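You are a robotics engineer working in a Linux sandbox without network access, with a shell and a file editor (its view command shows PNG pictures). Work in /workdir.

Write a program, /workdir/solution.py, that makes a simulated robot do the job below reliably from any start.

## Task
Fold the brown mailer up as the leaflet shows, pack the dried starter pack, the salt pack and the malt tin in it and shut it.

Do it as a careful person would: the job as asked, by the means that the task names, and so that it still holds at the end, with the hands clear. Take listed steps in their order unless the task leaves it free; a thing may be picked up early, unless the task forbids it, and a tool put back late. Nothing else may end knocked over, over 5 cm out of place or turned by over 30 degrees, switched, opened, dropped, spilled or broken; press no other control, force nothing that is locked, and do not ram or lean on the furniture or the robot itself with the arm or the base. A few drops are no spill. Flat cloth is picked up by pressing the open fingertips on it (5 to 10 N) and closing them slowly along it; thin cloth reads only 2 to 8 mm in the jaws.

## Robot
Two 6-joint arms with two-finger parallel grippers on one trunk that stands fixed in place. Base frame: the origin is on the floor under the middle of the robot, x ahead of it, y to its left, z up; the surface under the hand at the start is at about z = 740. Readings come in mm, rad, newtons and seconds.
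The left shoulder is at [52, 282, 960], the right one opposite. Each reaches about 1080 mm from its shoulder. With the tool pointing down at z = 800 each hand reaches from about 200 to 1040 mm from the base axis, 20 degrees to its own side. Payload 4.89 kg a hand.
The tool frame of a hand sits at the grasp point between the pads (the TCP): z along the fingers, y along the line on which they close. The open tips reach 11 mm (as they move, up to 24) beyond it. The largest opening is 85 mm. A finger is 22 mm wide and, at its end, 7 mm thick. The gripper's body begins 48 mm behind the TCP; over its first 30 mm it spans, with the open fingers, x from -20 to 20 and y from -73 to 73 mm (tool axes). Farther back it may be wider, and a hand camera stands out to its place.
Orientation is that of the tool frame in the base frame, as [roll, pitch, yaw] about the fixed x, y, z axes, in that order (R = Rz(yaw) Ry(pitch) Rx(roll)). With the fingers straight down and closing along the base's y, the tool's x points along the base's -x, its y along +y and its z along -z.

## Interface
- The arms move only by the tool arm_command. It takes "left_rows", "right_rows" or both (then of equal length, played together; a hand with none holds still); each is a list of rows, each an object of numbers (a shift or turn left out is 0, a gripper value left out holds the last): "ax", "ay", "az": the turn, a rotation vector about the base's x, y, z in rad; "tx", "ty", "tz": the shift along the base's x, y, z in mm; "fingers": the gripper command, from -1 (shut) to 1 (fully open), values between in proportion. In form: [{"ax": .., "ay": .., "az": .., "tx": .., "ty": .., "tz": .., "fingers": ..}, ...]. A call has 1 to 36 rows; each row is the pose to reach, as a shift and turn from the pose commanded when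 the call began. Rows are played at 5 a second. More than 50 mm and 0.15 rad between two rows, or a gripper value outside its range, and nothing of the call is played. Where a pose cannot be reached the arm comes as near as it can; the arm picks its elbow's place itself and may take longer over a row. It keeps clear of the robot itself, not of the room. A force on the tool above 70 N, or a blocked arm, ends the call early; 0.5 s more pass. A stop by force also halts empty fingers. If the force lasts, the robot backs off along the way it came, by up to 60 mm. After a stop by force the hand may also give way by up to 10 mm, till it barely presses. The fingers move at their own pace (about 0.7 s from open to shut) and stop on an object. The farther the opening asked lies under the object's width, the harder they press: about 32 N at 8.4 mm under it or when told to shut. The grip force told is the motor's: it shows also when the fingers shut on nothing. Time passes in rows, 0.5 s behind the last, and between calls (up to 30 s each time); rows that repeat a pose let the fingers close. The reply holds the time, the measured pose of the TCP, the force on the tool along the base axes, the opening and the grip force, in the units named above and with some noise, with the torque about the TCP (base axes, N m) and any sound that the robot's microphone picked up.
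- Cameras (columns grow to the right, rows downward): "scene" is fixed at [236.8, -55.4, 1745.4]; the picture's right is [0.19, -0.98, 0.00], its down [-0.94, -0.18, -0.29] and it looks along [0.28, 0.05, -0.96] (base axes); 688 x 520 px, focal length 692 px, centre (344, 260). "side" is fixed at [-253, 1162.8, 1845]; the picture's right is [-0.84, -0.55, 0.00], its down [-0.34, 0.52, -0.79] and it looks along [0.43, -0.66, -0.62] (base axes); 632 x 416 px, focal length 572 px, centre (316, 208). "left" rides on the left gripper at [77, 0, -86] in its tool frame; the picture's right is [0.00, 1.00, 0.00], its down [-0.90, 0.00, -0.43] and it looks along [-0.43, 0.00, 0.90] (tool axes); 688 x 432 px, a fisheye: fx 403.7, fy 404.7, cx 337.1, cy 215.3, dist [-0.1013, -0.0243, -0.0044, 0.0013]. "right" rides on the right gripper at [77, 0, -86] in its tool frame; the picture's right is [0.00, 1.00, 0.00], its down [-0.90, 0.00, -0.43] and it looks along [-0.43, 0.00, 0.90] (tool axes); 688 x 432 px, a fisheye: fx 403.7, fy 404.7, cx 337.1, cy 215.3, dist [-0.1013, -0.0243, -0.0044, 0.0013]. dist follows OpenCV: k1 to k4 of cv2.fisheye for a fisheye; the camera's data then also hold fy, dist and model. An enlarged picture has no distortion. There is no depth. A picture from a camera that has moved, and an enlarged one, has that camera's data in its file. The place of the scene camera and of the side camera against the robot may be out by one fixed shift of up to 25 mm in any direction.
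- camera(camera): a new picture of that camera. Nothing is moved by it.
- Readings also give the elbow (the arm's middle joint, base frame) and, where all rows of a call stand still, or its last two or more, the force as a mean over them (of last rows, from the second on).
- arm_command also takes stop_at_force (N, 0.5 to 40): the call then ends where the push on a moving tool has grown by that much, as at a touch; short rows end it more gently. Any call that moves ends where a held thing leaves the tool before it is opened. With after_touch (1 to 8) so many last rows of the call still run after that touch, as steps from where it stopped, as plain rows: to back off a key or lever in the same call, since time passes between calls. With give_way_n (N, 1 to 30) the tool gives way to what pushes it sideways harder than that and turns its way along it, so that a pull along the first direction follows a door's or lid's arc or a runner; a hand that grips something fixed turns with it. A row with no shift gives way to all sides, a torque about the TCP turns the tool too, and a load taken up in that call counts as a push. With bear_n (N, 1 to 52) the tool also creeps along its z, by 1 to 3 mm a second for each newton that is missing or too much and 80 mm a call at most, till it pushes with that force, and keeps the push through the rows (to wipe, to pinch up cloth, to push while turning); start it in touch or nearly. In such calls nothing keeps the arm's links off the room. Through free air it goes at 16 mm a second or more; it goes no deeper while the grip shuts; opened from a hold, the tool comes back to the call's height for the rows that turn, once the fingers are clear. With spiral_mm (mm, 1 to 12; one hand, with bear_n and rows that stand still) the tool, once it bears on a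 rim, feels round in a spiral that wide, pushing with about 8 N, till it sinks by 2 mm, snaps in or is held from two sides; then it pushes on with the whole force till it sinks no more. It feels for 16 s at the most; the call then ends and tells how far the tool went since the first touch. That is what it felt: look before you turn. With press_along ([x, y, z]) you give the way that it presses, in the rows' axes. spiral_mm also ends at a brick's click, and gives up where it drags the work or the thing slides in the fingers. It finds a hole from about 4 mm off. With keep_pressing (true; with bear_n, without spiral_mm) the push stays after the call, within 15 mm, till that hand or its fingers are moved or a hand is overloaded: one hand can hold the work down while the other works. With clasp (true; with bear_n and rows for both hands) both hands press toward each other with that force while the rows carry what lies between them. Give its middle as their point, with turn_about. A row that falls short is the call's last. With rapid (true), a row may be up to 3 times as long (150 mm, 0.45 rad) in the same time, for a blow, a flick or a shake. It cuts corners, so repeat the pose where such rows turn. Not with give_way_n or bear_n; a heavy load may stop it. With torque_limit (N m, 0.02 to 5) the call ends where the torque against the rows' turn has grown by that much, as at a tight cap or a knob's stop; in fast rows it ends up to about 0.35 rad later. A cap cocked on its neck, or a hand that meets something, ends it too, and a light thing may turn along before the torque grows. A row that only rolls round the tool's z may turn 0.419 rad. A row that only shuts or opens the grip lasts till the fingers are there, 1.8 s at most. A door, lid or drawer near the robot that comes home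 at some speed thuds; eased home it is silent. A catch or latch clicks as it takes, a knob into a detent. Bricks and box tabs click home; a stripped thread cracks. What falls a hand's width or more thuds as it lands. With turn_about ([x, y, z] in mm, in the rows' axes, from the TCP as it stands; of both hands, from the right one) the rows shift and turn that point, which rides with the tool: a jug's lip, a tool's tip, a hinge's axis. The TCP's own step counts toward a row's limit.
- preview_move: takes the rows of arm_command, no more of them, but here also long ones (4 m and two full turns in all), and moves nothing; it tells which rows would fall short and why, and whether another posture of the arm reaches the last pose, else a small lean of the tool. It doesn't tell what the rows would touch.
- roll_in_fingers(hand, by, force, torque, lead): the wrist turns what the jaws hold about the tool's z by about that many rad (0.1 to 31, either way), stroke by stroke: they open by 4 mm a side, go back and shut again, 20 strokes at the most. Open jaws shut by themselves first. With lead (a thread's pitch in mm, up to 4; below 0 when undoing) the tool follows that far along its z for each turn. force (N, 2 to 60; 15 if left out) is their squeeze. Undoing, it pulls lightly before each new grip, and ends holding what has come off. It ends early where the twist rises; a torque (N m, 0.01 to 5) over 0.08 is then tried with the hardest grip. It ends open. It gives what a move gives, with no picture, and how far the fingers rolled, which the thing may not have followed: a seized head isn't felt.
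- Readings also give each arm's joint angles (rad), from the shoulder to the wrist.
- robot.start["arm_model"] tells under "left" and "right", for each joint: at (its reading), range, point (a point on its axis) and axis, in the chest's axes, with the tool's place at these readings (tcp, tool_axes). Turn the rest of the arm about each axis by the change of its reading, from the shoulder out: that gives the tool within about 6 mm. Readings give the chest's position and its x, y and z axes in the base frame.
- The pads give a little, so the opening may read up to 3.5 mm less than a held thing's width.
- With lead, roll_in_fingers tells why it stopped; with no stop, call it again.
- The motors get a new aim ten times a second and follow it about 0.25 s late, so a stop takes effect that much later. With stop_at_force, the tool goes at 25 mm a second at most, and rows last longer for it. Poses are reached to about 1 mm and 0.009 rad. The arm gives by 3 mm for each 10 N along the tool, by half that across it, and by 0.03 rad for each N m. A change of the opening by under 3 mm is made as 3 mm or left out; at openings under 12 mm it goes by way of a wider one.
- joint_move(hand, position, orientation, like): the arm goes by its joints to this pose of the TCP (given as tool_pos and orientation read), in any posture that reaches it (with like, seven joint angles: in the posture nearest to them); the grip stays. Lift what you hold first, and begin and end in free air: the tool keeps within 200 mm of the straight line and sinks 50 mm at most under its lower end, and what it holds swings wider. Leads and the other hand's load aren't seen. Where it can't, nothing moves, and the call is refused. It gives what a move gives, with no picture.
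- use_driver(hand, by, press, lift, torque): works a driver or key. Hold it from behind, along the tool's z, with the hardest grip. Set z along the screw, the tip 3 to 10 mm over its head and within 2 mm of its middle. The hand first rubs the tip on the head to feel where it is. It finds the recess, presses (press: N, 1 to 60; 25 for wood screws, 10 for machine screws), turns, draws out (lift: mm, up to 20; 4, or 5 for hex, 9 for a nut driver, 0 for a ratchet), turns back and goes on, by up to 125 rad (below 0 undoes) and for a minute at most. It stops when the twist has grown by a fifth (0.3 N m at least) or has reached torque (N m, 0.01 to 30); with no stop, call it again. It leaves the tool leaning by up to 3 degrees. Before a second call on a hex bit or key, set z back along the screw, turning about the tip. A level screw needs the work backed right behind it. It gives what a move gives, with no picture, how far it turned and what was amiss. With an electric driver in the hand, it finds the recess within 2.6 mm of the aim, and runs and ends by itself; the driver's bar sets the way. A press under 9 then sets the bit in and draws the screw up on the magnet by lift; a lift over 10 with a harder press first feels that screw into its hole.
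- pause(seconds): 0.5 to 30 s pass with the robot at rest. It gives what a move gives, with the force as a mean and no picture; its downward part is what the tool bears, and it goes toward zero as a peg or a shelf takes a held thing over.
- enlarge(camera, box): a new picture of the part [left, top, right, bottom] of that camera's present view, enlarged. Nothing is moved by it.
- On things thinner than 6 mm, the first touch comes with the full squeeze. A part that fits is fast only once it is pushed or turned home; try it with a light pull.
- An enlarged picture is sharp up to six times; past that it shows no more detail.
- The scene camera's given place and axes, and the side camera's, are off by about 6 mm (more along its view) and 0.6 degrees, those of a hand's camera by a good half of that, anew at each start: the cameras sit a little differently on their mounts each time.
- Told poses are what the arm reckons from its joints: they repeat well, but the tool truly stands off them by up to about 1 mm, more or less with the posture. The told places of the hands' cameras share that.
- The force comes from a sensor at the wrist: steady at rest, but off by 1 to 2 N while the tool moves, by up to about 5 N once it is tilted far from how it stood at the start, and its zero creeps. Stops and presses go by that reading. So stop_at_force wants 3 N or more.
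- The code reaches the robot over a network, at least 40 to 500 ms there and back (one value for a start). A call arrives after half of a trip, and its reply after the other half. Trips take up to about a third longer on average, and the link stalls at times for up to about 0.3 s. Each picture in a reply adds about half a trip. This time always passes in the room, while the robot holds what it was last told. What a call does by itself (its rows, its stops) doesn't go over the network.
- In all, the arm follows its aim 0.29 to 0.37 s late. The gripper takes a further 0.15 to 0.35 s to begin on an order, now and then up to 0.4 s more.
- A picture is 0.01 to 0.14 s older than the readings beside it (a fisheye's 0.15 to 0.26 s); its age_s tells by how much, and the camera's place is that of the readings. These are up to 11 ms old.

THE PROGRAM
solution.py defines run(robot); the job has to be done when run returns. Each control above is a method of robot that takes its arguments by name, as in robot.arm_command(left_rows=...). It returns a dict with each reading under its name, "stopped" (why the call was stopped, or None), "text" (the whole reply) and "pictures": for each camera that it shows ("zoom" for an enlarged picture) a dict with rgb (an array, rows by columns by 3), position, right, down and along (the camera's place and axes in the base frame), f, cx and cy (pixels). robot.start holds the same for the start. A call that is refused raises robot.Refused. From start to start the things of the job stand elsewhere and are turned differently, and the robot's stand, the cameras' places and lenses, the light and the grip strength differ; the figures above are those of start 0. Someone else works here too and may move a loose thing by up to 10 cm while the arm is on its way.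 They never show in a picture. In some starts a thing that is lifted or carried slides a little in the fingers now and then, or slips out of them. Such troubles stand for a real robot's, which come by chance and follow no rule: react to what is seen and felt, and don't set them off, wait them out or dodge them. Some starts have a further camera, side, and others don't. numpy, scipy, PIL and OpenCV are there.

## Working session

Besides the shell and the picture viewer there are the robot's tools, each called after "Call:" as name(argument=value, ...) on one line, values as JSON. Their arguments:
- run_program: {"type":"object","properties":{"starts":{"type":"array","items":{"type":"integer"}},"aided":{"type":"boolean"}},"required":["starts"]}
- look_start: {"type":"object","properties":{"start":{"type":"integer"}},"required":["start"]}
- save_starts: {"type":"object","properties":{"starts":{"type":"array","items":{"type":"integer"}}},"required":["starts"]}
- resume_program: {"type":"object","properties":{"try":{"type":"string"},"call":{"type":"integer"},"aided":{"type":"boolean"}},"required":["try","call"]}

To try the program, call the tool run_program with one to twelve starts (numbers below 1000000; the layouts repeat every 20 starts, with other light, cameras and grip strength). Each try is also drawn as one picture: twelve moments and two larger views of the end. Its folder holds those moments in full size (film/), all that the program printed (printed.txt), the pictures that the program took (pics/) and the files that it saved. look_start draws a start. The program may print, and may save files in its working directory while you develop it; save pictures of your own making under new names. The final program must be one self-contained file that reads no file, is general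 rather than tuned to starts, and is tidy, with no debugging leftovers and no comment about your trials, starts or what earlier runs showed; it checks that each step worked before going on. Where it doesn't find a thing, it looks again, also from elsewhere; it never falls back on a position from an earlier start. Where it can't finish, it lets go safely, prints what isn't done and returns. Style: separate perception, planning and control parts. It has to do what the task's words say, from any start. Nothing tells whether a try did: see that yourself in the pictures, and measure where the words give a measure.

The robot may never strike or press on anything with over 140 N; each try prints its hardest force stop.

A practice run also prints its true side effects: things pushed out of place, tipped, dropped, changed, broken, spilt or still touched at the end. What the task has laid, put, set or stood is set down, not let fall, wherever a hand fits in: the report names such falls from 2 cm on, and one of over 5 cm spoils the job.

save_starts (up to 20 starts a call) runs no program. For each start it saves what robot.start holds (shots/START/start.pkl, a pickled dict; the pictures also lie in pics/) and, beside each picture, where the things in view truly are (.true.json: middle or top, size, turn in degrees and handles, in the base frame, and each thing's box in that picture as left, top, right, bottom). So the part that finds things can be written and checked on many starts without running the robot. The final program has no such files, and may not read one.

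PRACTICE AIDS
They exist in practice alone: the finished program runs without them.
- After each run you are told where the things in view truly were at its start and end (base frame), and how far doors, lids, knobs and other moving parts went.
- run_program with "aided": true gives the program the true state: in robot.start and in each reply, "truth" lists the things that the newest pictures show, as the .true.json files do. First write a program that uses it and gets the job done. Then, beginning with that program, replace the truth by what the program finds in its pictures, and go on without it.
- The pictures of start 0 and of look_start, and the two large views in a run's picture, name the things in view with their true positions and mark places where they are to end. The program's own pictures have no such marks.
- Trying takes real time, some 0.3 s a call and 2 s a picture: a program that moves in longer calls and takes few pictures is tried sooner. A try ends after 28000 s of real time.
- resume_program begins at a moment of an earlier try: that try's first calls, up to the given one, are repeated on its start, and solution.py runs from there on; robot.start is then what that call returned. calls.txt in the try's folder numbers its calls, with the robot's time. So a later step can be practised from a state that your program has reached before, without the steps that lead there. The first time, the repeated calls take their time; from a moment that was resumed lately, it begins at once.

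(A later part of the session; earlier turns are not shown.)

Call:
run_program(starts=[156,158,159,160,161,162,163,164,165,166,167,168])

```text
start 156: the program ran to its end; ended at 908 s after 429 calls; force stops 0; side effects: none; picture: runs/053_start156/film.png
truly, at the start (base frame, mm): brown mailer middle [468.0, 216.0, 741.0], turned 32.0 degrees; dried starter pack middle [516.0, -213.0, 748.0], turned -66.0 degrees; brown mailer inside top [466.0, 220.0, 743.0], turned 32.0 degrees; salt pack middle [412.0, 3.0, 748.0], turned -110.0 degrees; malt tin middle [625.0, 36.0, 748.0], turned 170.0 degrees; brown mailer right inner wall middle [629.0, 318.0, 741.0], turned to -0.0 degrees (shut 90.0, open 0.0); brown mailer right back ear middle [519.0, 345.0, 741.0], turned to 0.0 degrees (shut 90.0, open 0.0); brown mailer right wall top middle [601.0, 301.0, 741.0], turned to -0.0 degrees (shut 90.0, open 0.0); brown mailer right lid wing middle [469.0, 409.0, 741.0], turned to 0.0 degrees (shut 90.0, open 0.0); brown mailer right outer wall middle [572.0, 283.0, 741.0], turned to -0.0 degrees (shut 90.0, open 0.0); brown mailer right front ear middle [606.0, 208.0, 741.0], turned to -0.0 degrees (shut 90.0, open 0.0); brown mailer back wall middle [424.0, 286.0, 741.0], turned to -0.0 degrees (shut 90.0, open 0.0); brown mailer lid middle [381.0, 353.0, 741.0], turned to -0.0 degrees (shut 90.0, open 0.0); brown mailer tuck flap middle [340.0, 418.0, 741.0], turned to -0.0 degrees (shut 90.0, open 0.0); leaflet middle [804.0, 62.0, 873.0], turned -90.0 degrees; lid disc middle [540.0, -310.0, 750.0], turned -90.0 degrees
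truly, at the end (base frame, mm): brown mailer middle [416.0, 221.0, 741.0], turned 0.0 degrees; dried starter pack middle [367.0, 219.0, 751.0], turned 89.0 degrees; brown mailer inside top [416.0, 225.0, 743.0], turned 0.0 degrees; salt pack middle [470.0, 220.0, 751.0], turned -91.0 degrees; malt tin middle [419.0, 221.0, 751.0], turned -100.0 degrees; airlock block middle [540.0, -570.0, 750.0], turned -90.0 degrees; raisin jar middle [475.0, -440.0, 799.0], turned -90.0 degrees; airlock bell middle [355.0, -490.0, 755.0], turned -90.0 degrees; bored bung middle [355.0, -395.0, 749.0], turned -90.0 degrees; yellow t-shirt middle [492.0, 739.0, 766.0], its own corners (two of the hem, then the upper outer ends) [[510.0, 731.0, 741.0], [476.0, 790.0, 741.0], [454.0, 826.0, 745.0], [558.0, 666.0, 741.0]], the middle of its top edge [492.0, 854.0, 741.0], 24% lying open; mill deck middle [490.0, -993.0, 758.0], turned -90.0 degrees; leaflet middle [754.0, -440.0, 873.0], turned -90.0 degrees; deck rest middle [490.0, -993.0, 746.0], turned -90.0 degrees
truly, parts that move: brown mailer right inner wall turns from 90 (shut) to 0 (open) degrees: -0 at the start, -0 to 109.5 on the way, 85.5 at the end; brown mailer right back ear turns from 90 (shut) to 0 (open) degrees: 0 at the start, -3 to 148.6 on the way, 89.5 at the end; brown mailer right wall top turns from 90 (shut) to 0 (open) degrees: -0 at the start, -0.7 to 99.1 on the way, 93.8 at the end; brown mailer right lid wing turns from 90 (shut) to 0 (open) degrees: 0 at the start, 0 to 158.9 on the way, 91 at the end; brown mailer right outer wall turns from 90 (shut) to 0 (open) degrees: -0 at the start, -0 to 90.4 on the way, 89.6 at the end; brown mailer right front ear turns from 90 (shut) to 0 (open) degrees: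 -0 at the start, -19 to 157.3 on the way, 89.4 at the end; brown mailer back wall turns from 90 (shut) to 0 (open) degrees: -0 at the start, -0 to 91.3 on the way, 91 at the end; brown mailer lid turns from 90 (shut) to 0 (open) degrees: -0 at the start, -2.3 to 91.2 on the way, 91.2 at the end
The mailer is folded, packed and shut.

start 158: the program ran to its end; ended at 852 s after 435 calls; force stops 0; side effects: none; picture: runs/053_start158/film.png
truly, at the start (base frame, mm): brown mailer middle [449.0, 197.0, 741.0], turned 132.0 degrees; dried starter pack middle [245.0, -171.0, 748.0], turned 161.0 degrees; brown mailer inside top [446.0, 195.0, 743.0], turned 132.0 degrees; salt pack middle [328.0, -99.0, 748.0], turned -178.0 degrees; malt tin middle [502.0, -42.0, 748.0], turned 90.0 degrees; leaflet middle [704.0, -390.0, 873.0], turned -90.0 degrees; leaflet middle [744.0, 222.0, 873.0], turned -88.0 degrees; lid disc middle [490.0, -260.0, 750.0], turned -90.0 degrees; brown mailer front wall middle [510.0, 252.0, 741.0], turned to 0.0 degrees (shut 90.0, open 0.0); brown mailer left front ear middle [584.0, 168.0, 741.0], turned to -0.0 degrees (shut 90.0, open 0.0); raisin jar middle [425.0, -390.0, 799.0], turned -90.0 degrees; jar seal middle [395.0, -250.0, 745.0], turned -90.0 degrees; brown mailer right front ear middle [434.0, 335.0, 741.0], turned to -0.0 degrees (shut 90.0, open 0.0); airlock block middle [490.0, -520.0, 750.0], turned -90.0 degrees; brown mailer left outer wall middle [532.0, 105.0, 741.0], turned to -0.0 degrees (shut 90.0, open 0.0); brown mailer left wall top middle [555.0, 80.0, 741.0], turned to -0.0 degrees (shut 90.0, open 0.0)
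truly, at the end (base frame, mm): brown mailer middle [456.0, 221.0, 741.0], turned 1.0 degrees; dried starter pack middle [408.0, 220.0, 751.0], turned -90.0 degrees; brown mailer inside top [456.0, 225.0, 743.0], turned 1.0 degrees; salt pack middle [510.0, 221.0, 751.0], turned -90.0 degrees; malt tin middle [460.0, 220.0, 751.0], turned 175.0 degrees; airlock block middle [490.0, -520.0, 750.0], turned -90.0 degrees; raisin jar middle [425.0, -390.0, 799.0], turned -90.0 degrees; yellow t-shirt middle [442.0, 789.0, 766.0], its own corners (two of the hem, then the upper outer ends) [[460.0, 781.0, 741.0], [426.0, 840.0, 741.0], [404.0, 876.0, 745.0], [508.0, 716.0, 741.0]], the middle of its top edge [442.0, 904.0, 741.0], 24% lying open; airlock bell middle [305.0, -440.0, 755.0], turned -90.0 degrees; mill deck middle [440.0, -943.0, 758.0], turned -90.0 degrees; deck rest middle [440.0, -943.0, 746.0], turned -90.0 degrees; notched side panel middle [564.0, -952.0, 783.0], turned -90.0 degrees; plain back panel middle [600.0, -952.0, 783.0], turned -90.0 degrees; leaflet middle [704.0, -390.0, 873.0], turned -90.0 degrees; notched side panel middle [636.0, -952.0, 783.0], turned -90.0 degrees; bored bung middle [305.0, -345.0, 749.0], turned -90.0 degrees
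truly, parts that move: brown mailer front wall turns from 90 (shut) to 0 (open) degrees: 0 at the start, 0 to 145 on the way, 89.3 at the end; brown mailer left front ear turns from 90 (shut) to 0 (open) degrees: -0 at the start, -19.6 to 156.6 on the way, 89.4 at the end; brown mailer right front ear turns from 90 (shut) to 0 (open) degrees: -0 at the start, -19.6 to 156.4 on the way, 89.4 at the end; brown mailer left outer wall turns from 90 (shut) to 0 (open) degrees: -0 at the start, -0 to 90.4 on the way, 89.6 at the end; brown mailer left wall top turns from 90 (shut) to 0 (open) degrees: -0 at the start, -0 to 99.4 on the way, 93.9 at the end; brown mailer left inner wall turns from 90 (shut) to 0 (open) degrees: -0 at the start, -0 to 109.8 on the way, 85.4 at the end; brown mailer right outer wall turns from 90 (shut) to 0 (open) degrees: -0 at the start, -0 to 90.4 on the way, 89.6 at the end; brown mailer right wall top turns from 90 (shut) to 0 (open) degrees: -0 at the start, -0.6 to 99.4 on the way, 93.5 at the end
The mailer is folded, packed and shut.

start 159: the program ran to its end; ended at 1078 s after 438 calls; force stops 0; side effects: none; picture: runs/053_start159/film.png
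truly, at the start (base frame, mm): brown mailer middle [297.0, 175.0, 741.0], turned -90.0 degrees; dried starter pack middle [323.0, -165.0, 748.0], turned 4.0 degrees; brown mailer inside top [301.0, 175.0, 743.0], turned -90.0 degrees; salt pack middle [487.0, -152.0, 748.0], turned -68.0 degrees; malt tin middle [515.0, -10.0, 748.0], turned 152.0 degrees; leaflet middle [704.0, -390.0, 873.0], turned -90.0 degrees; leaflet middle [743.0, 99.0, 873.0], turned -96.0 degrees; brown mailer tuck flap middle [536.0, 176.0, 741.0], turned to -0.0 degrees (shut 90.0, open 0.0); brown mailer left lid wing middle [459.0, 280.0, 741.0], turned to 0.0 degrees (shut 90.0, open 0.0); brown mailer lid middle [460.0, 175.0, 741.0], turned to -0.0 degrees (shut 90.0, open 0.0); lid disc middle [490.0, -260.0, 750.0], turned -90.0 degrees; brown mailer left back ear middle [377.0, 288.0, 741.0], turned to 0.0 degrees (shut 90.0, open 0.0); brown mailer back wall middle [379.0, 175.0, 741.0], turned to -0.0 degrees (shut 90.0, open 0.0); brown mailer right lid wing middle [460.0, 71.0, 741.0], turned to 0.0 degrees (shut 90.0, open 0.0); raisin jar middle [425.0, -390.0, 799.0], turned -90.0 degrees; jar seal middle [395.0, -250.0, 745.0], turned -90.0 degrees
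truly, at the end (base frame, mm): brown mailer middle [414.0, 219.0, 741.0], turned 1.0 degrees; dried starter pack middle [366.0, 217.0, 751.0], turned 90.0 degrees; brown mailer inside top [414.0, 223.0, 743.0], turned 1.0 degrees; salt pack middle [468.0, 217.0, 751.0], turned 91.0 degrees; malt tin middle [418.0, 220.0, 751.0], turned -116.0 degrees; airlock block middle [490.0, -520.0, 750.0], turned -90.0 degrees; raisin jar middle [425.0, -390.0, 799.0], turned -90.0 degrees; yellow t-shirt middle [442.0, 789.0, 766.0], its own corners (two of the hem, then the upper outer ends) [[460.0, 781.0, 741.0], [426.0, 840.0, 741.0], [404.0, 876.0, 745.0], [508.0, 716.0, 741.0]], the middle of its top edge [442.0, 904.0, 741.0], 24% lying open; airlock bell middle [305.0, -440.0, 755.0], turned -90.0 degrees; mill deck middle [440.0, -943.0, 758.0], turned -90.0 degrees; deck rest middle [440.0, -943.0, 746.0], turned -90.0 degrees; notched side panel middle [564.0, -952.0, 783.0], turned -90.0 degrees; plain back panel middle [600.0, -952.0, 783.0], turned -90.0 degrees; leaflet middle [704.0, -390.0, 873.0], turned -90.0 degrees; notched side panel middle [636.0, -952.0, 783.0], turned -90.0 degrees; bored bung middle [305.0, -345.0, 749.0], turned -90.0 degrees
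truly, parts that move: brown mailer tuck flap turns from 90 (shut) to 0 (open) degrees: -0 at the start, -0.1 to 107.2 on the way, 88.4 at the end; brown mailer left lid wing turns from 90 (shut) to 0 (open) degrees: 0 at the start, -1.3 to 158.6 on the way, 92.4 at the end; brown mailer lid turns from 90 (shut) to 0 (open) degrees: -0 at the start, -2.6 to 91.2 on the way, 91.2 at the end; brown mailer left back ear turns from 90 (shut) to 0 (open) degrees: 0 at the start, -1.2 to 151 on the way, 89.5 at the end; brown mailer back wall turns from 90 (shut) to 0 (open) degrees: -0 at the start, -0.2 to 91.3 on the way, 90.9 at the end; brown mailer right lid wing turns from 90 (shut) to 0 (open) degrees: 0 at the start, 0 to 159 on the way, 91.7 at the end; brown mailer left outer wall turns from 90 (shut) to 0 (open) degrees: -0 at the start, -0 to 90.4 on the way, 89.6 at the end; brown mailer left wall top turns from 90 (shut) to 0 (open) degrees: -0 at the start, -0 to 99.4 on the way, 93.6 at the end
The mailer is folded, packed and shut.

start 160: the program ran to its end; ended at 903 s after 429 calls; force stops 0; side effects: none; picture: runs/053_start160/film.png
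truly, at the start (base frame, mm): brown mailer middle [428.0, 206.0, 741.0], turned -155.0 degrees; dried starter pack middle [306.0, -229.0, 748.0], turned 21.0 degrees; brown mailer inside top [430.0, 202.0, 743.0], turned -155.0 degrees; salt pack middle [437.0, -137.0, 748.0], turned -87.0 degrees; malt tin middle [525.0, -181.0, 748.0], turned 129.0 degrees; leaflet middle [704.0, -440.0, 873.0], turned -90.0 degrees; brown mailer left inner wall middle [602.0, 285.0, 741.0], turned to -0.0 degrees (shut 90.0, open 0.0); leaflet middle [753.0, 144.0, 873.0], turned -88.0 degrees; brown mailer left wall top middle [572.0, 272.0, 741.0], turned to -0.0 degrees (shut 90.0, open 0.0); brown mailer left outer wall middle [541.0, 257.0, 741.0], turned to -0.0 degrees (shut 90.0, open 0.0); brown mailer left front ear middle [497.0, 326.0, 741.0], turned to -0.0 degrees (shut 90.0, open 0.0); brown mailer left back ear middle [564.0, 179.0, 741.0], turned to 0.0 degrees (shut 90.0, open 0.0); lid disc middle [490.0, -310.0, 750.0], turned -90.0 degrees; brown mailer left lid wing middle [591.0, 101.0, 741.0], turned to 0.0 degrees (shut 90.0, open 0.0); raisin jar middle [425.0, -440.0, 799.0], turned -90.0 degrees; brown mailer front wall middle [394.0, 280.0, 741.0], turned to 0.0 degrees (shut 90.0, open 0.0)
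truly, at the end (base frame, mm): brown mailer middle [440.0, 220.0, 741.0], turned 1.0 degrees; dried starter pack middle [391.0, 218.0, 751.0], turned -90.0 degrees; brown mailer inside top [440.0, 224.0, 743.0], turned 1.0 degrees; salt pack middle [493.0, 221.0, 751.0], turned 91.0 degrees; malt tin middle [444.0, 219.0, 751.0], turned -138.0 degrees; airlock block middle [490.0, -570.0, 750.0], turned -90.0 degrees; raisin jar middle [425.0, -440.0, 799.0], turned -90.0 degrees; airlock bell middle [305.0, -490.0, 755.0], turned -90.0 degrees; yellow t-shirt middle [442.0, 739.0, 766.0], its own corners (two of the hem, then the upper outer ends) [[460.0, 731.0, 741.0], [426.0, 790.0, 741.0], [404.0, 826.0, 745.0], [508.0, 666.0, 741.0]], the middle of its top edge [441.0, 854.0, 741.0], 24% lying open; leaflet middle [704.0, -440.0, 873.0], turned -90.0 degrees; bored bung middle [305.0, -395.0, 749.0], turned -90.0 degrees; mill deck middle [440.0, -992.0, 758.0], turned -90.0 degrees; deck rest middle [440.0, -992.0, 746.0], turned -90.0 degrees
truly, parts that move: brown mailer left inner wall turns from 90 (shut) to 0 (open) degrees: -0 at the start, -0 to 109.4 on the way, 84.9 at the end; brown mailer left wall top turns from 90 (shut) to 0 (open) degrees: -0 at the start, -0 to 99.5 on the way, 94.4 at the end; brown mailer left outer wall turns from 90 (shut) to 0 (open) degrees: -0 at the start, -0 to 90.4 on the way, 89.6 at the end; brown mailer left front ear turns from 90 (shut) to 0 (open) degrees: -0 at the start, -17.1 to 156 on the way, 89.4 at the end; brown mailer left back ear turns from 90 (shut) to 0 (open) degrees: 0 at the start, -1.2 to 150.7 on the way, 89.5 at the end; brown mailer left lid wing turns from 90 (shut) to 0 (open) degrees: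 0 at the start, -1.3 to 159.1 on the way, 91 at the end; brown mailer front wall turns from 90 (shut) to 0 (open) degrees: 0 at the start, 0 to 144.1 on the way, 89.3 at the end; brown mailer tuck flap turns from 90 (shut) to 0 (open) degrees: -0 at the start, -1 to 111.5 on the way, 88.3 at the end
The mailer is folded, packed and shut.

start 161: the program ran to its end; ended at 846 s after 435 calls; force stops 0; side effects: none; picture: runs/053_start161/film.png
truly, at the start (base frame, mm): brown mailer middle [558.0, 77.0, 741.0], turned 34.0 degrees; dried starter pack middle [604.0, -110.0, 748.0], turned 169.0 degrees; brown mailer inside top [556.0, 80.0, 743.0], turned 34.0 degrees; salt pack middle [504.0, -219.0, 748.0], turned -39.0 degrees; malt tin middle [591.0, -244.0, 748.0], turned 177.0 degrees; lid disc middle [590.0, -410.0, 750.0], turned -90.0 degrees; jar seal middle [495.0, -400.0, 745.0], turned -90.0 degrees; brown mailer right back ear middle [605.0, 207.0, 741.0], turned to 0.0 degrees (shut 90.0, open 0.0); brown mailer right lid wing middle [552.0, 270.0, 741.0], turned to 0.0 degrees (shut 90.0, open 0.0); brown mailer right outer wall middle [660.0, 147.0, 741.0], turned to -0.0 degrees (shut 90.0, open 0.0); brown mailer back wall middle [512.0, 144.0, 741.0], turned to -0.0 degrees (shut 90.0, open 0.0); brown mailer right wall top middle [688.0, 166.0, 741.0], turned to -0.0 degrees (shut 90.0, open 0.0); leaflet middle [804.0, -540.0, 873.0], turned -90.0 degrees; brown mailer lid middle [466.0, 211.0, 741.0], turned to -0.0 degrees (shut 90.0, open 0.0); brown mailer right inner wall middle [716.0, 184.0, 741.0], turned to -0.0 degrees (shut 90.0, open 0.0); raisin jar middle [525.0, -540.0, 799.0], turned -90.0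 degrees
truly, at the end (base frame, mm): brown mailer middle [432.0, 221.0, 741.0], turned 1.0 degrees; dried starter pack middle [387.0, 215.0, 751.0], turned -89.0 degrees; brown mailer inside top [432.0, 225.0, 743.0], turned 1.0 degrees; salt pack middle [485.0, 220.0, 751.0], turned 90.0 degrees; malt tin middle [435.0, 218.0, 751.0], turned -93.0 degrees; airlock bell middle [405.0, -590.0, 755.0], turned -90.0 degrees; raisin jar middle [525.0, -540.0, 799.0], turned -90.0 degrees; airlock block middle [590.0, -670.0, 750.0], turned -90.0 degrees; bored bung middle [405.0, -495.0, 749.0], turned -90.0 degrees; stoneware weight middle [405.0, -410.0, 752.0], turned -90.0 degrees; jar seal middle [495.0, -400.0, 745.0], turned -90.0 degrees; lid disc middle [590.0, -410.0, 750.0], turned -90.0 degrees; leaflet middle [804.0, -540.0, 873.0], turned -90.0 degrees
truly, parts that move: brown mailer right back ear turns from 90 (shut) to 0 (open) degrees: 0 at the start, -3 to 149.8 on the way, 89.5 at the end; brown mailer right lid wing turns from 90 (shut) to 0 (open) degrees: 0 at the start, 0 to 159.1 on the way, 90.8 at the end; brown mailer right outer wall turns from 90 (shut) to 0 (open) degrees: -0 at the start, -0.3 to 90.4 on the way, 89.6 at the end; brown mailer back wall turns from 90 (shut) to 0 (open) degrees: -0 at the start, -0 to 91.2 on the way, 91.1 at the end; brown mailer right wall top turns from 90 (shut) to 0 (open) degrees: -0 at the start, -0.6 to 99.1 on the way, 93.5 at the end; brown mailer lid turns from 90 (shut) to 0 (open) degrees: -0 at the start, -2.9 to 91.5 on the way, 91.5 at the end; brown mailer right inner wall turns from 90 (shut) to 0 (open) degrees: -0 at the start, -0 to 109.1 on the way, 85.8 at the end; brown mailer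 left front ear turns from 90 (shut) to 0 (open) degrees: -0 at the start, -18.8 to 157.3 on the way, 89.4 at the end
The mailer is folded, packed and shut.

start 162: the program ran to its end; ended at 813 s after 460 calls; force stops 0; side effects: none; picture: runs/053_start162/film.png
truly, at the start (base frame, mm): brown mailer middle [294.0, 229.0, 741.0], turned -82.0 degrees; dried starter pack middle [270.0, -150.0, 748.0], turned 84.0 degrees; brown mailer inside top [298.0, 230.0, 743.0], turned -82.0 degrees; salt pack middle [517.0, 30.0, 748.0], turned -13.0 degrees; malt tin middle [402.0, -20.0, 748.0], turned 114.0 degrees; brown mailer tuck flap middle [531.0, 264.0, 741.0], turned to -0.0 degrees (shut 90.0, open 0.0); brown mailer left lid wing middle [440.0, 356.0, 741.0], turned to 0.0 degrees (shut 90.0, open 0.0); leaflet middle [766.0, 174.0, 873.0], turned -91.0 degrees; lid disc middle [490.0, -260.0, 750.0], turned -90.0 degrees; brown mailer lid middle [455.0, 253.0, 741.0], turned to -0.0 degrees (shut 90.0, open 0.0); jar seal middle [395.0, -250.0, 745.0], turned -90.0 degrees; brown mailer left back ear middle [358.0, 352.0, 741.0], turned to 0.0 degrees (shut 90.0, open 0.0); leaflet middle [704.0, -390.0, 873.0], turned -90.0 degrees; brown mailer back wall middle [376.0, 241.0, 741.0], turned to -0.0 degrees (shut 90.0, open 0.0); brown mailer right lid wing middle [470.0, 150.0, 741.0], turned to 0.0 degrees (shut 90.0, open 0.0); raisin jar middle [425.0, -390.0, 799.0], turned -90.0 degrees
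truly, at the end (base frame, mm): brown mailer middle [476.0, 311.0, 742.0], turned -90.0 degrees; dried starter pack middle [270.0, -150.0, 748.0], turned 84.0 degrees; brown mailer inside top [480.0, 311.0, 743.0], turned -90.0 degrees; salt pack middle [517.0, 30.0, 748.0], turned -13.0 degrees; malt tin middle [402.0, -20.0, 748.0], turned 114.0 degrees; airlock block middle [490.0, -520.0, 750.0], turned -90.0 degrees; raisin jar middle [425.0, -390.0, 799.0], turned -90.0 degrees; yellow t-shirt middle [442.0, 789.0, 766.0], its own corners (two of the hem, then the upper outer ends) [[460.0, 781.0, 741.0], [426.0, 840.0, 741.0], [404.0, 876.0, 745.0], [508.0, 716.0, 741.0]], the middle of its top edge [442.0, 904.0, 741.0], 24% lying open; airlock bell middle [305.0, -440.0, 755.0], turned -90.0 degrees; mill deck middle [440.0, -943.0, 758.0], turned -90.0 degrees; deck rest middle [440.0, -943.0, 746.0], turned -90.0 degrees; notched side panel middle [564.0, -952.0, 783.0], turned -90.0 degrees; plain back panel middle [600.0, -952.0, 783.0], turned -90.0 degrees; leaflet middle [704.0, -390.0, 873.0], turned -90.0 degrees; notched side panel middle [636.0, -952.0, 783.0], turned -90.0 degrees; bored bung middle [305.0, -345.0, 749.0], turned -90.0 degrees
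truly, parts that move: brown mailer tuck flap turns from 90 (shut) to 0 (open) degrees: -0 at the start, -0.8 to 1.5 on the way, -0.8 at the end; brown mailer left lid wing turns from 90 (shut) to 0 (open) degrees: 0 at the start, 0 to 0.8 on the way, 0.6 at the end; brown mailer lid turns from 90 (shut) to 0 (open) degrees: -0 at the start, -0.2 to 12.2 on the way, 0.8 at the end; brown mailer left back ear turns from 90 (shut) to 0 (open) degrees: 0 at the start, -1.2 to 151.1 on the way, 89.4 at the end; brown mailer back wall turns from 90 (shut) to 0 (open) degrees: -0 at the start, -0.2 to 89.3 on the way, 89.3 at the end; brown mailer right lid wing turns from 90 (shut) to 0 (open) degrees: 0 at the start, 0 to 0.7 on the way, 0.6 at the end; brown mailer right inner wall turns from 90 (shut) to 0 (open) degrees: -0 at the start, -0 to 109.2 on the way, 85.2 at the end; brown mailer right back ear turns from 90 (shut) to 0 (open) degrees: 0 at the start, -3.2 to 150.8 on the way, 89.4 at the end
packing the three things: the dried starter pack is out of reach
packing the three things: something was in the fingers' way
packing the three things: the dried starter pack was not found
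packing the three things: the dried starter pack is out of reach
packing the three things: the dried starter pack was not found
packing the three things: the dried starter pack was not found
packing the three things: the dried starter pack is out of reach
packing the three things: the dried starter pack was not found
Stopped: the dried starter pack was not found. Not done: packing the three things; folding the lid's flap and wings; shutting the lid.

start 163: the program ran to its end; ended at 870 s after 449 calls; force stops 0; side effects: none; picture: runs/053_start163/film.png
truly, at the start (base frame, mm): brown mailer middle [460.0, 281.0, 741.0], turned 1.0 degrees; dried starter pack middle [476.0, -79.0, 748.0], turned 37.0 degrees; brown mailer inside top [460.0, 285.0, 743.0], turned 1.0 degrees; salt pack middle [432.0, 39.0, 748.0], turned -177.0 degrees; malt tin middle [509.0, -169.0, 748.0], turned 22.0 degrees; brown mailer right lid wing middle [563.0, 444.0, 741.0], turned to 0.0 degrees (shut 90.0, open 0.0); jar seal middle [495.0, -250.0, 745.0], turned -90.0 degrees; brown mailer tuck flap middle [458.0, 520.0, 741.0], turned to -0.0 degrees (shut 90.0, open 0.0); lid disc middle [590.0, -260.0, 750.0], turned -90.0 degrees; brown mailer right back ear middle [572.0, 362.0, 741.0], turned to 0.0 degrees (shut 90.0, open 0.0); brown mailer lid middle [458.0, 443.0, 741.0], turned to -0.0 degrees (shut 90.0, open 0.0); stoneware weight middle [405.0, -260.0, 752.0], turned -90.0 degrees; raisin jar middle [525.0, -390.0, 799.0], turned -90.0 degrees; brown mailer back wall middle [459.0, 363.0, 741.0], turned to -0.0 degrees (shut 90.0, open 0.0); brown mailer right wall top middle [618.0, 282.0, 741.0], turned to -0.0 degrees (shut 90.0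, open 0.0); brown mailer right outer wall middle [584.0, 282.0, 741.0], turned to -0.0 degrees (shut 90.0, open 0.0)
truly, at the end (base frame, mm): brown mailer middle [415.0, 219.0, 741.0], turned 0.0 degrees; dried starter pack middle [366.0, 219.0, 751.0], turned 91.0 degrees; brown mailer inside top [415.0, 223.0, 743.0], turned 0.0 degrees; salt pack middle [469.0, 220.0, 751.0], turned -89.0 degrees; malt tin middle [419.0, 219.0, 751.0], turned 117.0 degrees; airlock bell middle [405.0, -440.0, 755.0], turned -90.0 degrees; airlock block middle [590.0, -520.0, 750.0], turned -90.0 degrees; raisin jar middle [525.0, -390.0, 799.0], turned -90.0 degrees; mill deck middle [540.0, -943.0, 758.0], turned -90.0 degrees; deck rest middle [540.0, -943.0, 746.0], turned -90.0 degrees; bored bung middle [405.0, -345.0, 749.0], turned -90.0 degrees; yellow t-shirt middle [542.0, 789.0, 766.0], its own corners (two of the hem, then the upper outer ends) [[560.0, 781.0, 741.0], [526.0, 840.0, 741.0], [504.0, 876.0, 745.0], [608.0, 716.0, 741.0]], the middle of its top edge [542.0, 904.0, 741.0], 24% lying open
truly, parts that move: brown mailer right lid wing turns from 90 (shut) to 0 (open) degrees: 0 at the start, 0 to 156.5 on the way, 89.3 at the end; brown mailer tuck flap turns from 90 (shut) to 0 (open) degrees: -0 at the start, -0.4 to 108.2 on the way, 88.8 at the end; brown mailer right back ear turns from 90 (shut) to 0 (open) degrees: 0 at the start, -3.5 to 147.9 on the way, 89.5 at the end; brown mailer lid turns from 90 (shut) to 0 (open) degrees: -0 at the start, -2.4 to 90.8 on the way, 90.8 at the end; brown mailer back wall turns from 90 (shut) to 0 (open) degrees: -0 at the start, -0 to 91.3 on the way, 90.8 at the end; brown mailer right wall top turns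 from 90 (shut) to 0 (open) degrees: -0 at the start, -0.6 to 98.7 on the way, 93.5 at the end; brown mailer right outer wall turns from 90 (shut) to 0 (open) degrees: -0 at the start, -0 to 90.4 on the way, 89.6 at the end; brown mailer left lid wing turns from 90 (shut) to 0 (open) degrees: 0 at the start, -1.4 to 159.3 on the way, 90.9 at the end
The mailer is folded, packed and shut.

start 164: the program ran to its end; ended at 828 s after 429 calls; force stops 0; side effects: none; picture: runs/053_start164/film.png
truly, at the start (base frame, mm): brown mailer middle [382.0, 115.0, 741.0], turned -25.0 degrees; dried starter pack middle [330.0, -101.0, 748.0], turned 0.0 degrees; brown mailer inside top [384.0, 119.0, 743.0], turned -25.0 degrees; salt pack middle [487.0, -98.0, 748.0], turned 31.0 degrees; malt tin middle [594.0, -118.0, 748.0], turned -118.0 degrees; leaflet middle [754.0, -440.0, 873.0], turned -90.0 degrees; lid disc middle [540.0, -310.0, 750.0], turned -90.0 degrees; leaflet middle [797.0, 129.0, 873.0], turned -93.0 degrees; raisin jar middle [475.0, -440.0, 799.0], turned -90.0 degrees; jar seal middle [445.0, -300.0, 745.0], turned -90.0 degrees; brown mailer right lid wing middle [546.0, 218.0, 741.0], turned to 0.0 degrees (shut 90.0, open 0.0); brown mailer tuck flap middle [484.0, 332.0, 741.0], turned to -0.0 degrees (shut 90.0, open 0.0); brown mailer lid middle [451.0, 262.0, 741.0], turned to -0.0 degrees (shut 90.0, open 0.0); stoneware weight middle [355.0, -310.0, 752.0], turned -90.0 degrees; brown mailer right back ear middle [518.0, 140.0, 741.0], turned to 0.0 degrees (shut 90.0, open 0.0); airlock block middle [540.0, -570.0, 750.0], turned -90.0 degrees
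truly, at the end (base frame, mm): brown mailer middle [424.0, 219.0, 741.0], turned 1.0 degrees; dried starter pack middle [375.0, 218.0, 751.0], turned 91.0 degrees; brown mailer inside top [424.0, 223.0, 743.0], turned 1.0 degrees; salt pack middle [477.0, 221.0, 751.0], turned 91.0 degrees; malt tin middle [427.0, 217.0, 751.0], turned -26.0 degrees; airlock block middle [540.0, -570.0, 750.0], turned -90.0 degrees; raisin jar middle [475.0, -440.0, 799.0], turned -90.0 degrees; airlock bell middle [355.0, -490.0, 755.0], turned -90.0 degrees; bored bung middle [355.0, -395.0, 749.0], turned -90.0 degrees; yellow t-shirt middle [492.0, 739.0, 766.0], its own corners (two of the hem, then the upper outer ends) [[510.0, 731.0, 741.0], [476.0, 790.0, 741.0], [454.0, 826.0, 745.0], [558.0, 666.0, 741.0]], the middle of its top edge [492.0, 854.0, 741.0], 24% lying open; mill deck middle [490.0, -993.0, 758.0], turned -90.0 degrees; leaflet middle [754.0, -440.0, 873.0], turned -90.0 degrees; deck rest middle [490.0, -993.0, 746.0], turned -90.0 degrees
truly, parts that move: brown mailer right lid wing turns from 90 (shut) to 0 (open) degrees: 0 at the start, 0 to 158 on the way, 90 at the end; brown mailer tuck flap turns from 90 (shut) to 0 (open) degrees: -0 at the start, -0.5 to 109.6 on the way, 88.3 at the end; brown mailer lid turns from 90 (shut) to 0 (open) degrees: -0 at the start, -2.6 to 91.3 on the way, 91.3 at the end; brown mailer right back ear turns from 90 (shut) to 0 (open) degrees: 0 at the start, -3.2 to 147.4 on the way, 89.5 at the end; brown mailer right inner wall turns from 90 (shut) to 0 (open) degrees: -0 at the start, -0 to 109.3 on the way, 85.5 at the end; brown mailer right front ear turns from 90 (shut) to 0 (open) degrees: -0 at the start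, -18.6 to 158.5 on the way, 89.4 at the end; brown mailer right wall top turns from 90 (shut) to 0 (open) degrees: -0 at the start, -0.6 to 99 on the way, 93.8 at the end; brown mailer left lid wing turns from 90 (shut) to 0 (open) degrees: 0 at the start, -1.3 to 157.6 on the way, 89.6 at the end
The mailer is folded, packed and shut.

start 165: the program ran to its end; ended at 904 s after 433 calls; force stops 0; side effects: none; picture: runs/053_start165/film.png
truly, at the start (base frame, mm): brown mailer middle [415.0, 243.0, 741.0], turned -15.0 degrees; dried starter pack middle [334.0, -53.0, 748.0], turned 18.0 degrees; brown mailer inside top [416.0, 247.0, 743.0], turned -15.0 degrees; salt pack middle [523.0, -31.0, 748.0], turned 23.0 degrees; malt tin middle [300.0, 48.0, 748.0], turned 123.0 degrees; lid disc middle [540.0, -210.0, 750.0], turned -90.0 degrees; jar seal middle [445.0, -200.0, 745.0], turned -90.0 degrees; brown mailer tuck flap middle [475.0, 475.0, 741.0], turned to -0.0 degrees (shut 90.0, open 0.0); brown mailer lid middle [456.0, 401.0, 741.0], turned to -0.0 degrees (shut 90.0, open 0.0); raisin jar middle [475.0, -340.0, 799.0], turned -90.0 degrees; brown mailer right lid wing middle [557.0, 374.0, 741.0], turned to 0.0 degrees (shut 90.0, open 0.0); stoneware weight middle [355.0, -210.0, 752.0], turned -90.0 degrees; brown mailer left lid wing middle [355.0, 427.0, 741.0], turned to 0.0 degrees (shut 90.0, open 0.0); brown mailer back wall middle [436.0, 323.0, 741.0], turned to -0.0 degrees (shut 90.0, open 0.0); leaflet middle [754.0, -340.0, 873.0], turned -90.0 degrees; brown mailer right front ear middle [504.0, 137.0, 741.0], turned to -0.0 degrees (shut 90.0, open 0.0)
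truly, at the end (base frame, mm): brown mailer middle [418.0, 218.0, 741.0], turned 0.0 degrees; dried starter pack middle [367.0, 215.0, 751.0], turned 90.0 degrees; brown mailer inside top [418.0, 222.0, 743.0], turned 0.0 degrees; salt pack middle [470.0, 218.0, 751.0], turned 91.0 degrees; malt tin middle [419.0, 217.0, 751.0], turned -147.0 degrees; airlock block middle [540.0, -470.0, 750.0], turned -90.0 degrees; mill deck middle [490.0, -893.0, 758.0], turned -90.0 degrees; deck rest middle [490.0, -893.0, 746.0], turned -90.0 degrees; airlock bell middle [355.0, -390.0, 755.0], turned -90.0 degrees; notched side panel middle [614.0, -902.0, 783.0], turned -90.0 degrees; raisin jar middle [475.0, -340.0, 799.0], turned -90.0 degrees; plain back panel middle [650.0, -902.0, 783.0], turned -90.0 degrees; notched side panel middle [686.0, -902.0, 783.0], turned -90.0 degrees; panel rack middle [650.0, -902.0, 750.0], turned -90.0 degrees
truly, parts that move: brown mailer tuck flap turns from 90 (shut) to 0 (open) degrees: -0 at the start, -0.5 to 110.7 on the way, 88.1 at the end; brown mailer lid turns from 90 (shut) to 0 (open) degrees: -0 at the start, -2.3 to 91.5 on the way, 91.5 at the end; brown mailer right lid wing turns from 90 (shut) to 0 (open) degrees: 0 at the start, 0 to 159.8 on the way, 91.6 at the end; brown mailer left lid wing turns from 90 (shut) to 0 (open) degrees: 0 at the start, -1.3 to 158.7 on the way, 91.1 at the end; brown mailer back wall turns from 90 (shut) to 0 (open) degrees: -0 at the start, -0 to 91.3 on the way, 91.1 at the end; brown mailer right front ear turns from 90 (shut) to 0 (open) degrees: -0 at the start, -19.2 to 159.2 on the way, 89.4 at the end; brown mailer right inner wall turns from 90 (shut) to 0 (open) degrees: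 -0 at the start, -0 to 110.7 on the way, 85.6 at the end; brown mailer right wall top turns from 90 (shut) to 0 (open) degrees: -0 at the start, -0.6 to 98.4 on the way, 93.7 at the end
The mailer is folded, packed and shut.

start 166: the program ran to its end; ended at 867 s after 431 calls; force stops 0; side effects: none; picture: runs/053_start166/film.png
truly, at the start (base frame, mm): brown mailer middle [461.0, 383.0, 741.0], turned -62.0 degrees; dried starter pack middle [340.0, 76.0, 748.0], turned 114.0 degrees; brown mailer inside top [465.0, 385.0, 743.0], turned -62.0 degrees; salt pack middle [504.0, -16.0, 748.0], turned 157.0 degrees; malt tin middle [607.0, -55.0, 748.0], turned -163.0 degrees; brown mailer left lid wing middle [555.0, 552.0, 741.0], turned to 0.0 degrees (shut 90.0, open 0.0); brown mailer left back ear middle [479.0, 520.0, 741.0], turned to 0.0 degrees (shut 90.0, open 0.0); brown mailer lid middle [604.0, 460.0, 741.0], turned to -0.0 degrees (shut 90.0, open 0.0); brown mailer back wall middle [533.0, 422.0, 741.0], turned to -0.0 degrees (shut 90.0, open 0.0); brown mailer left outer wall middle [402.0, 492.0, 741.0], turned to -0.0 degrees (shut 90.0, open 0.0); brown mailer left wall top middle [386.0, 522.0, 741.0], turned to -0.0 degrees (shut 90.0, open 0.0); brown mailer tuck flap middle [672.0, 496.0, 741.0], turned to -0.0 degrees (shut 90.0, open 0.0); brown mailer left inner wall middle [371.0, 551.0, 741.0], turned to -0.0 degrees (shut 90.0, open 0.0); lid disc middle [590.0, -210.0, 750.0], turned -90.0 degrees; jar seal middle [495.0, -200.0, 745.0], turned -90.0 degrees; brown mailer left front ear middle [337.0, 444.0, 741.0], turned to -0.0 degrees (shut 90.0, open 0.0)
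truly, at the end (base frame, mm): brown mailer middle [456.0, 218.0, 741.0], turned 0.0 degrees; dried starter pack middle [407.0, 217.0, 751.0], turned -90.0 degrees; salt pack middle [511.0, 218.0, 751.0], turned -89.0 degrees; malt tin middle [460.0, 218.0, 751.0], turned -73.0 degrees; mill deck middle [540.0, -893.0, 758.0], turned -90.0 degrees; airlock block middle [590.0, -470.0, 750.0], turned -90.0 degrees; airlock bell middle [405.0, -390.0, 755.0], turned -90.0 degrees; raisin jar middle [525.0, -340.0, 799.0], turned -90.0 degrees; notched side panel middle [664.0, -902.0, 783.0], turned -90.0 degrees; yellow t-shirt middle [542.0, 839.0, 766.0], its own corners (two of the hem, then the upper outer ends) [[560.0, 831.0, 741.0], [526.0, 890.0, 741.0], [504.0, 926.0, 745.0], [608.0, 766.0, 741.0]], the middle of its top edge [542.0, 954.0, 741.0], 24% lying open; plain back panel middle [700.0, -902.0, 783.0], turned -90.0 degrees
truly, parts that move: brown mailer left lid wing turns from 90 (shut) to 0 (open) degrees: 0 at the start, -1.3 to 158.5 on the way, 90.4 at the end; brown mailer left back ear turns from 90 (shut) to 0 (open) degrees: 0 at the start, -1.1 to 150.9 on the way, 89.5 at the end; brown mailer lid turns from 90 (shut) to 0 (open) degrees: -0 at the start, -2.4 to 91.5 on the way, 91.5 at the end; brown mailer back wall turns from 90 (shut) to 0 (open) degrees: -0 at the start, -0 to 91.3 on the way, 91 at the end; brown mailer left outer wall turns from 90 (shut) to 0 (open) degrees: -0 at the start, -0 to 90.4 on the way, 89.6 at the end; brown mailer left wall top turns from 90 (shut) to 0 (open) degrees: -0 at the start, -0 to 99.1 on the way, 94.4 at the end; brown mailer tuck flap turns from 90 (shut) to 0 (open) degrees: -0 at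 the start, -1 to 107.8 on the way, 88.1 at the end; brown mailer left inner wall turns from 90 (shut) to 0 (open) degrees: -0 at the start, -0 to 109.3 on the way, 84.9 at the end
The mailer is folded, packed and shut.

start 167: the program ran to its end; ended at 868 s after 436 calls; force stops 0; side effects: none; picture: runs/053_start167/film.png
truly, at the start (base frame, mm): brown mailer middle [346.0, 205.0, 741.0], turned -56.0 degrees; dried starter pack middle [537.0, -163.0, 748.0], turned 2.0 degrees; brown mailer inside top [350.0, 207.0, 743.0], turned -56.0 degrees; salt pack middle [309.0, -123.0, 748.0], turned -22.0 degrees; malt tin middle [446.0, -111.0, 748.0], turned 141.0 degrees; lid disc middle [490.0, -310.0, 750.0], turned -90.0 degrees; brown mailer tuck flap middle [544.0, 340.0, 741.0], turned to -0.0 degrees (shut 90.0, open 0.0); brown mailer lid middle [481.0, 297.0, 741.0], turned to -0.0 degrees (shut 90.0, open 0.0); jar seal middle [395.0, -300.0, 745.0], turned -90.0 degrees; brown mailer left lid wing middle [422.0, 383.0, 741.0], turned to 0.0 degrees (shut 90.0, open 0.0); brown mailer right lid wing middle [539.0, 210.0, 741.0], turned to 0.0 degrees (shut 90.0, open 0.0); raisin jar middle [425.0, -440.0, 799.0], turned -90.0 degrees; brown mailer back wall middle [414.0, 251.0, 741.0], turned to -0.0 degrees (shut 90.0, open 0.0); leaflet middle [704.0, -440.0, 873.0], turned -90.0 degrees; brown mailer left back ear middle [349.0, 343.0, 741.0], turned to 0.0 degrees (shut 90.0, open 0.0); brown mailer right back ear middle [476.0, 157.0, 741.0], turned to 0.0 degrees (shut 90.0, open 0.0)
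truly, at the end (base frame, mm): brown mailer middle [433.0, 221.0, 741.0], turned 0.0 degrees; dried starter pack middle [383.0, 221.0, 751.0], turned 90.0 degrees; brown mailer inside top [433.0, 225.0, 743.0], turned 0.0 degrees; salt pack middle [486.0, 221.0, 751.0], turned 90.0 degrees; malt tin middle [436.0, 219.0, 751.0], turned -129.0 degrees; airlock block middle [490.0, -570.0, 750.0], turned -90.0 degrees; raisin jar middle [425.0, -440.0, 799.0], turned -90.0 degrees; airlock bell middle [305.0, -490.0, 755.0], turned -90.0 degrees; yellow t-shirt middle [442.0, 739.0, 766.0], its own corners (two of the hem, then the upper outer ends) [[460.0, 731.0, 741.0], [426.0, 790.0, 741.0], [404.0, 826.0, 745.0], [508.0, 666.0, 741.0]], the middle of its top edge [442.0, 854.0, 741.0], 24% lying open; leaflet middle [704.0, -440.0, 873.0], turned -90.0 degrees; bored bung middle [305.0, -395.0, 749.0], turned -90.0 degrees; mill deck middle [440.0, -993.0, 758.0], turned -90.0 degrees; deck rest middle [440.0, -993.0, 746.0], turned -90.0 degrees; notched side panel middle [564.0, -1002.0, 783.0], turned -90.0 degrees
truly, parts that move: brown mailer tuck flap turns from 90 (shut) to 0 (open) degrees: -0 at the start, -0.9 to 109.1 on the way, 88.2 at the end; brown mailer lid turns from 90 (shut) to 0 (open) degrees: -0 at the start, -2.4 to 91.3 on the way, 91.3 at the end; brown mailer left lid wing turns from 90 (shut) to 0 (open) degrees: 0 at the start, -1.4 to 160.5 on the way, 91.8 at the end; brown mailer right lid wing turns from 90 (shut) to 0 (open) degrees: 0 at the start, 0 to 159.2 on the way, 90.9 at the end; brown mailer back wall turns from 90 (shut) to 0 (open) degrees: -0 at the start, -0 to 91.2 on the way, 90.9 at the end; brown mailer left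 back ear turns from 90 (shut) to 0 (open) degrees: 0 at the start, -1.2 to 151.5 on the way, 89.5 at the end; brown mailer right back ear turns from 90 (shut) to 0 (open) degrees: 0 at the start, -3.1 to 149.6 on the way, 89.5 at the end; brown mailer right inner wall turns from 90 (shut) to 0 (open) degrees: -0 at the start, -0 to 110 on the way, 85.9 at the end
The mailer is folded, packed and shut.

start 168: the program ran to its end; ended at 1043 s after 476 calls; force stops 0; side effects: none; picture: runs/053_start168/film.png
truly, at the start (base frame, mm): brown mailer middle [497.0, 162.0, 741.0], turned 115.0 degrees; dried starter pack middle [432.0, -210.0, 748.0], turned -78.0 degrees; brown mailer inside top [493.0, 161.0, 743.0], turned 115.0 degrees; salt pack middle [678.0, -174.0, 748.0], turned -174.0 degrees; malt tin middle [585.0, -120.0, 748.0], turned 95.0 degrees; brown mailer right front ear middle [522.0, 298.0, 741.0], turned to -0.0 degrees (shut 90.0, open 0.0); brown mailer front wall middle [571.0, 197.0, 741.0], turned to 0.0 degrees (shut 90.0, open 0.0); brown mailer right outer wall middle [444.0, 274.0, 741.0], turned to -0.0 degrees (shut 90.0, open 0.0); brown mailer right wall top middle [429.0, 305.0, 741.0], turned to -0.0 degrees (shut 90.0, open 0.0); brown mailer right inner wall middle [415.0, 335.0, 741.0], turned to 0.0 degrees (shut 90.0, open 0.0); lid disc middle [640.0, -310.0, 750.0], turned -90.0 degrees; brown mailer right back ear middle [376.0, 229.0, 741.0], turned to 0.0 degrees (shut 90.0, open 0.0); brown mailer back wall middle [423.0, 127.0, 741.0], turned to -0.0 degrees (shut 90.0, open 0.0); jar seal middle [545.0, -300.0, 745.0], turned -90.0 degrees; brown mailer left front ear middle [618.0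, 95.0, 741.0], turned to -0.0 degrees (shut 90.0, open 0.0); raisin jar middle [575.0, -440.0, 799.0], turned -90.0 degrees
truly, at the end (base frame, mm): brown mailer middle [456.0, 220.0, 741.0], turned 0.0 degrees; dried starter pack middle [406.0, 215.0, 751.0], turned 90.0 degrees; brown mailer inside top [456.0, 224.0, 743.0], turned 0.0 degrees; salt pack middle [509.0, 220.0, 751.0], turned -89.0 degrees; malt tin middle [460.0, 220.0, 751.0], turned -173.0 degrees; airlock bell middle [455.0, -490.0, 755.0], turned -90.0 degrees; raisin jar middle [575.0, -440.0, 799.0], turned -90.0 degrees; airlock block middle [640.0, -570.0, 750.0], turned -90.0 degrees; bored bung middle [455.0, -395.0, 749.0], turned -90.0 degrees
truly, parts that move: brown mailer right front ear turns from 90 (shut) to 0 (open) degrees: -0 at the start, -13.4 to 156.3 on the way, 89.5 at the end; brown mailer front wall turns from 90 (shut) to 0 (open) degrees: 0 at the start, 0 to 142.8 on the way, 90.7 at the end; brown mailer right outer wall turns from 90 (shut) to 0 (open) degrees: -0 at the start, -0 to 90.4 on the way, 89.6 at the end; brown mailer right wall top turns from 90 (shut) to 0 (open) degrees: -0 at the start, -0.7 to 98.4 on the way, 93.9 at the end; brown mailer right inner wall turns from 90 (shut) to 0 (open) degrees: 0 at the start, 0 to 110.9 on the way, 85.4 at the end; brown mailer right back ear turns from 90 (shut) to 0 (open) degrees: 0 at the start, -3.5 to 149.6 on the way, 89.5 at the end; brown mailer back wall turns from 90 (shut) to 0 (open) degrees: -0 at the start, -0 to 91.3 on the way, 91.2 at the end; brown mailer left front ear turns from 90 (shut) to 0 (open) degrees: -0 at the start, -13.4 to 155.5 on the way, 89.5 at the end
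raising the outer side walls: it did not come out as it should
shutting the lid: it did not come out as it should
shutting the lid: the flap lies outside the front wall
shutting the lid: the flap lies outside the front wall
Stopped: the flap lies outside the front wall. Not done: shutting the lid.
```

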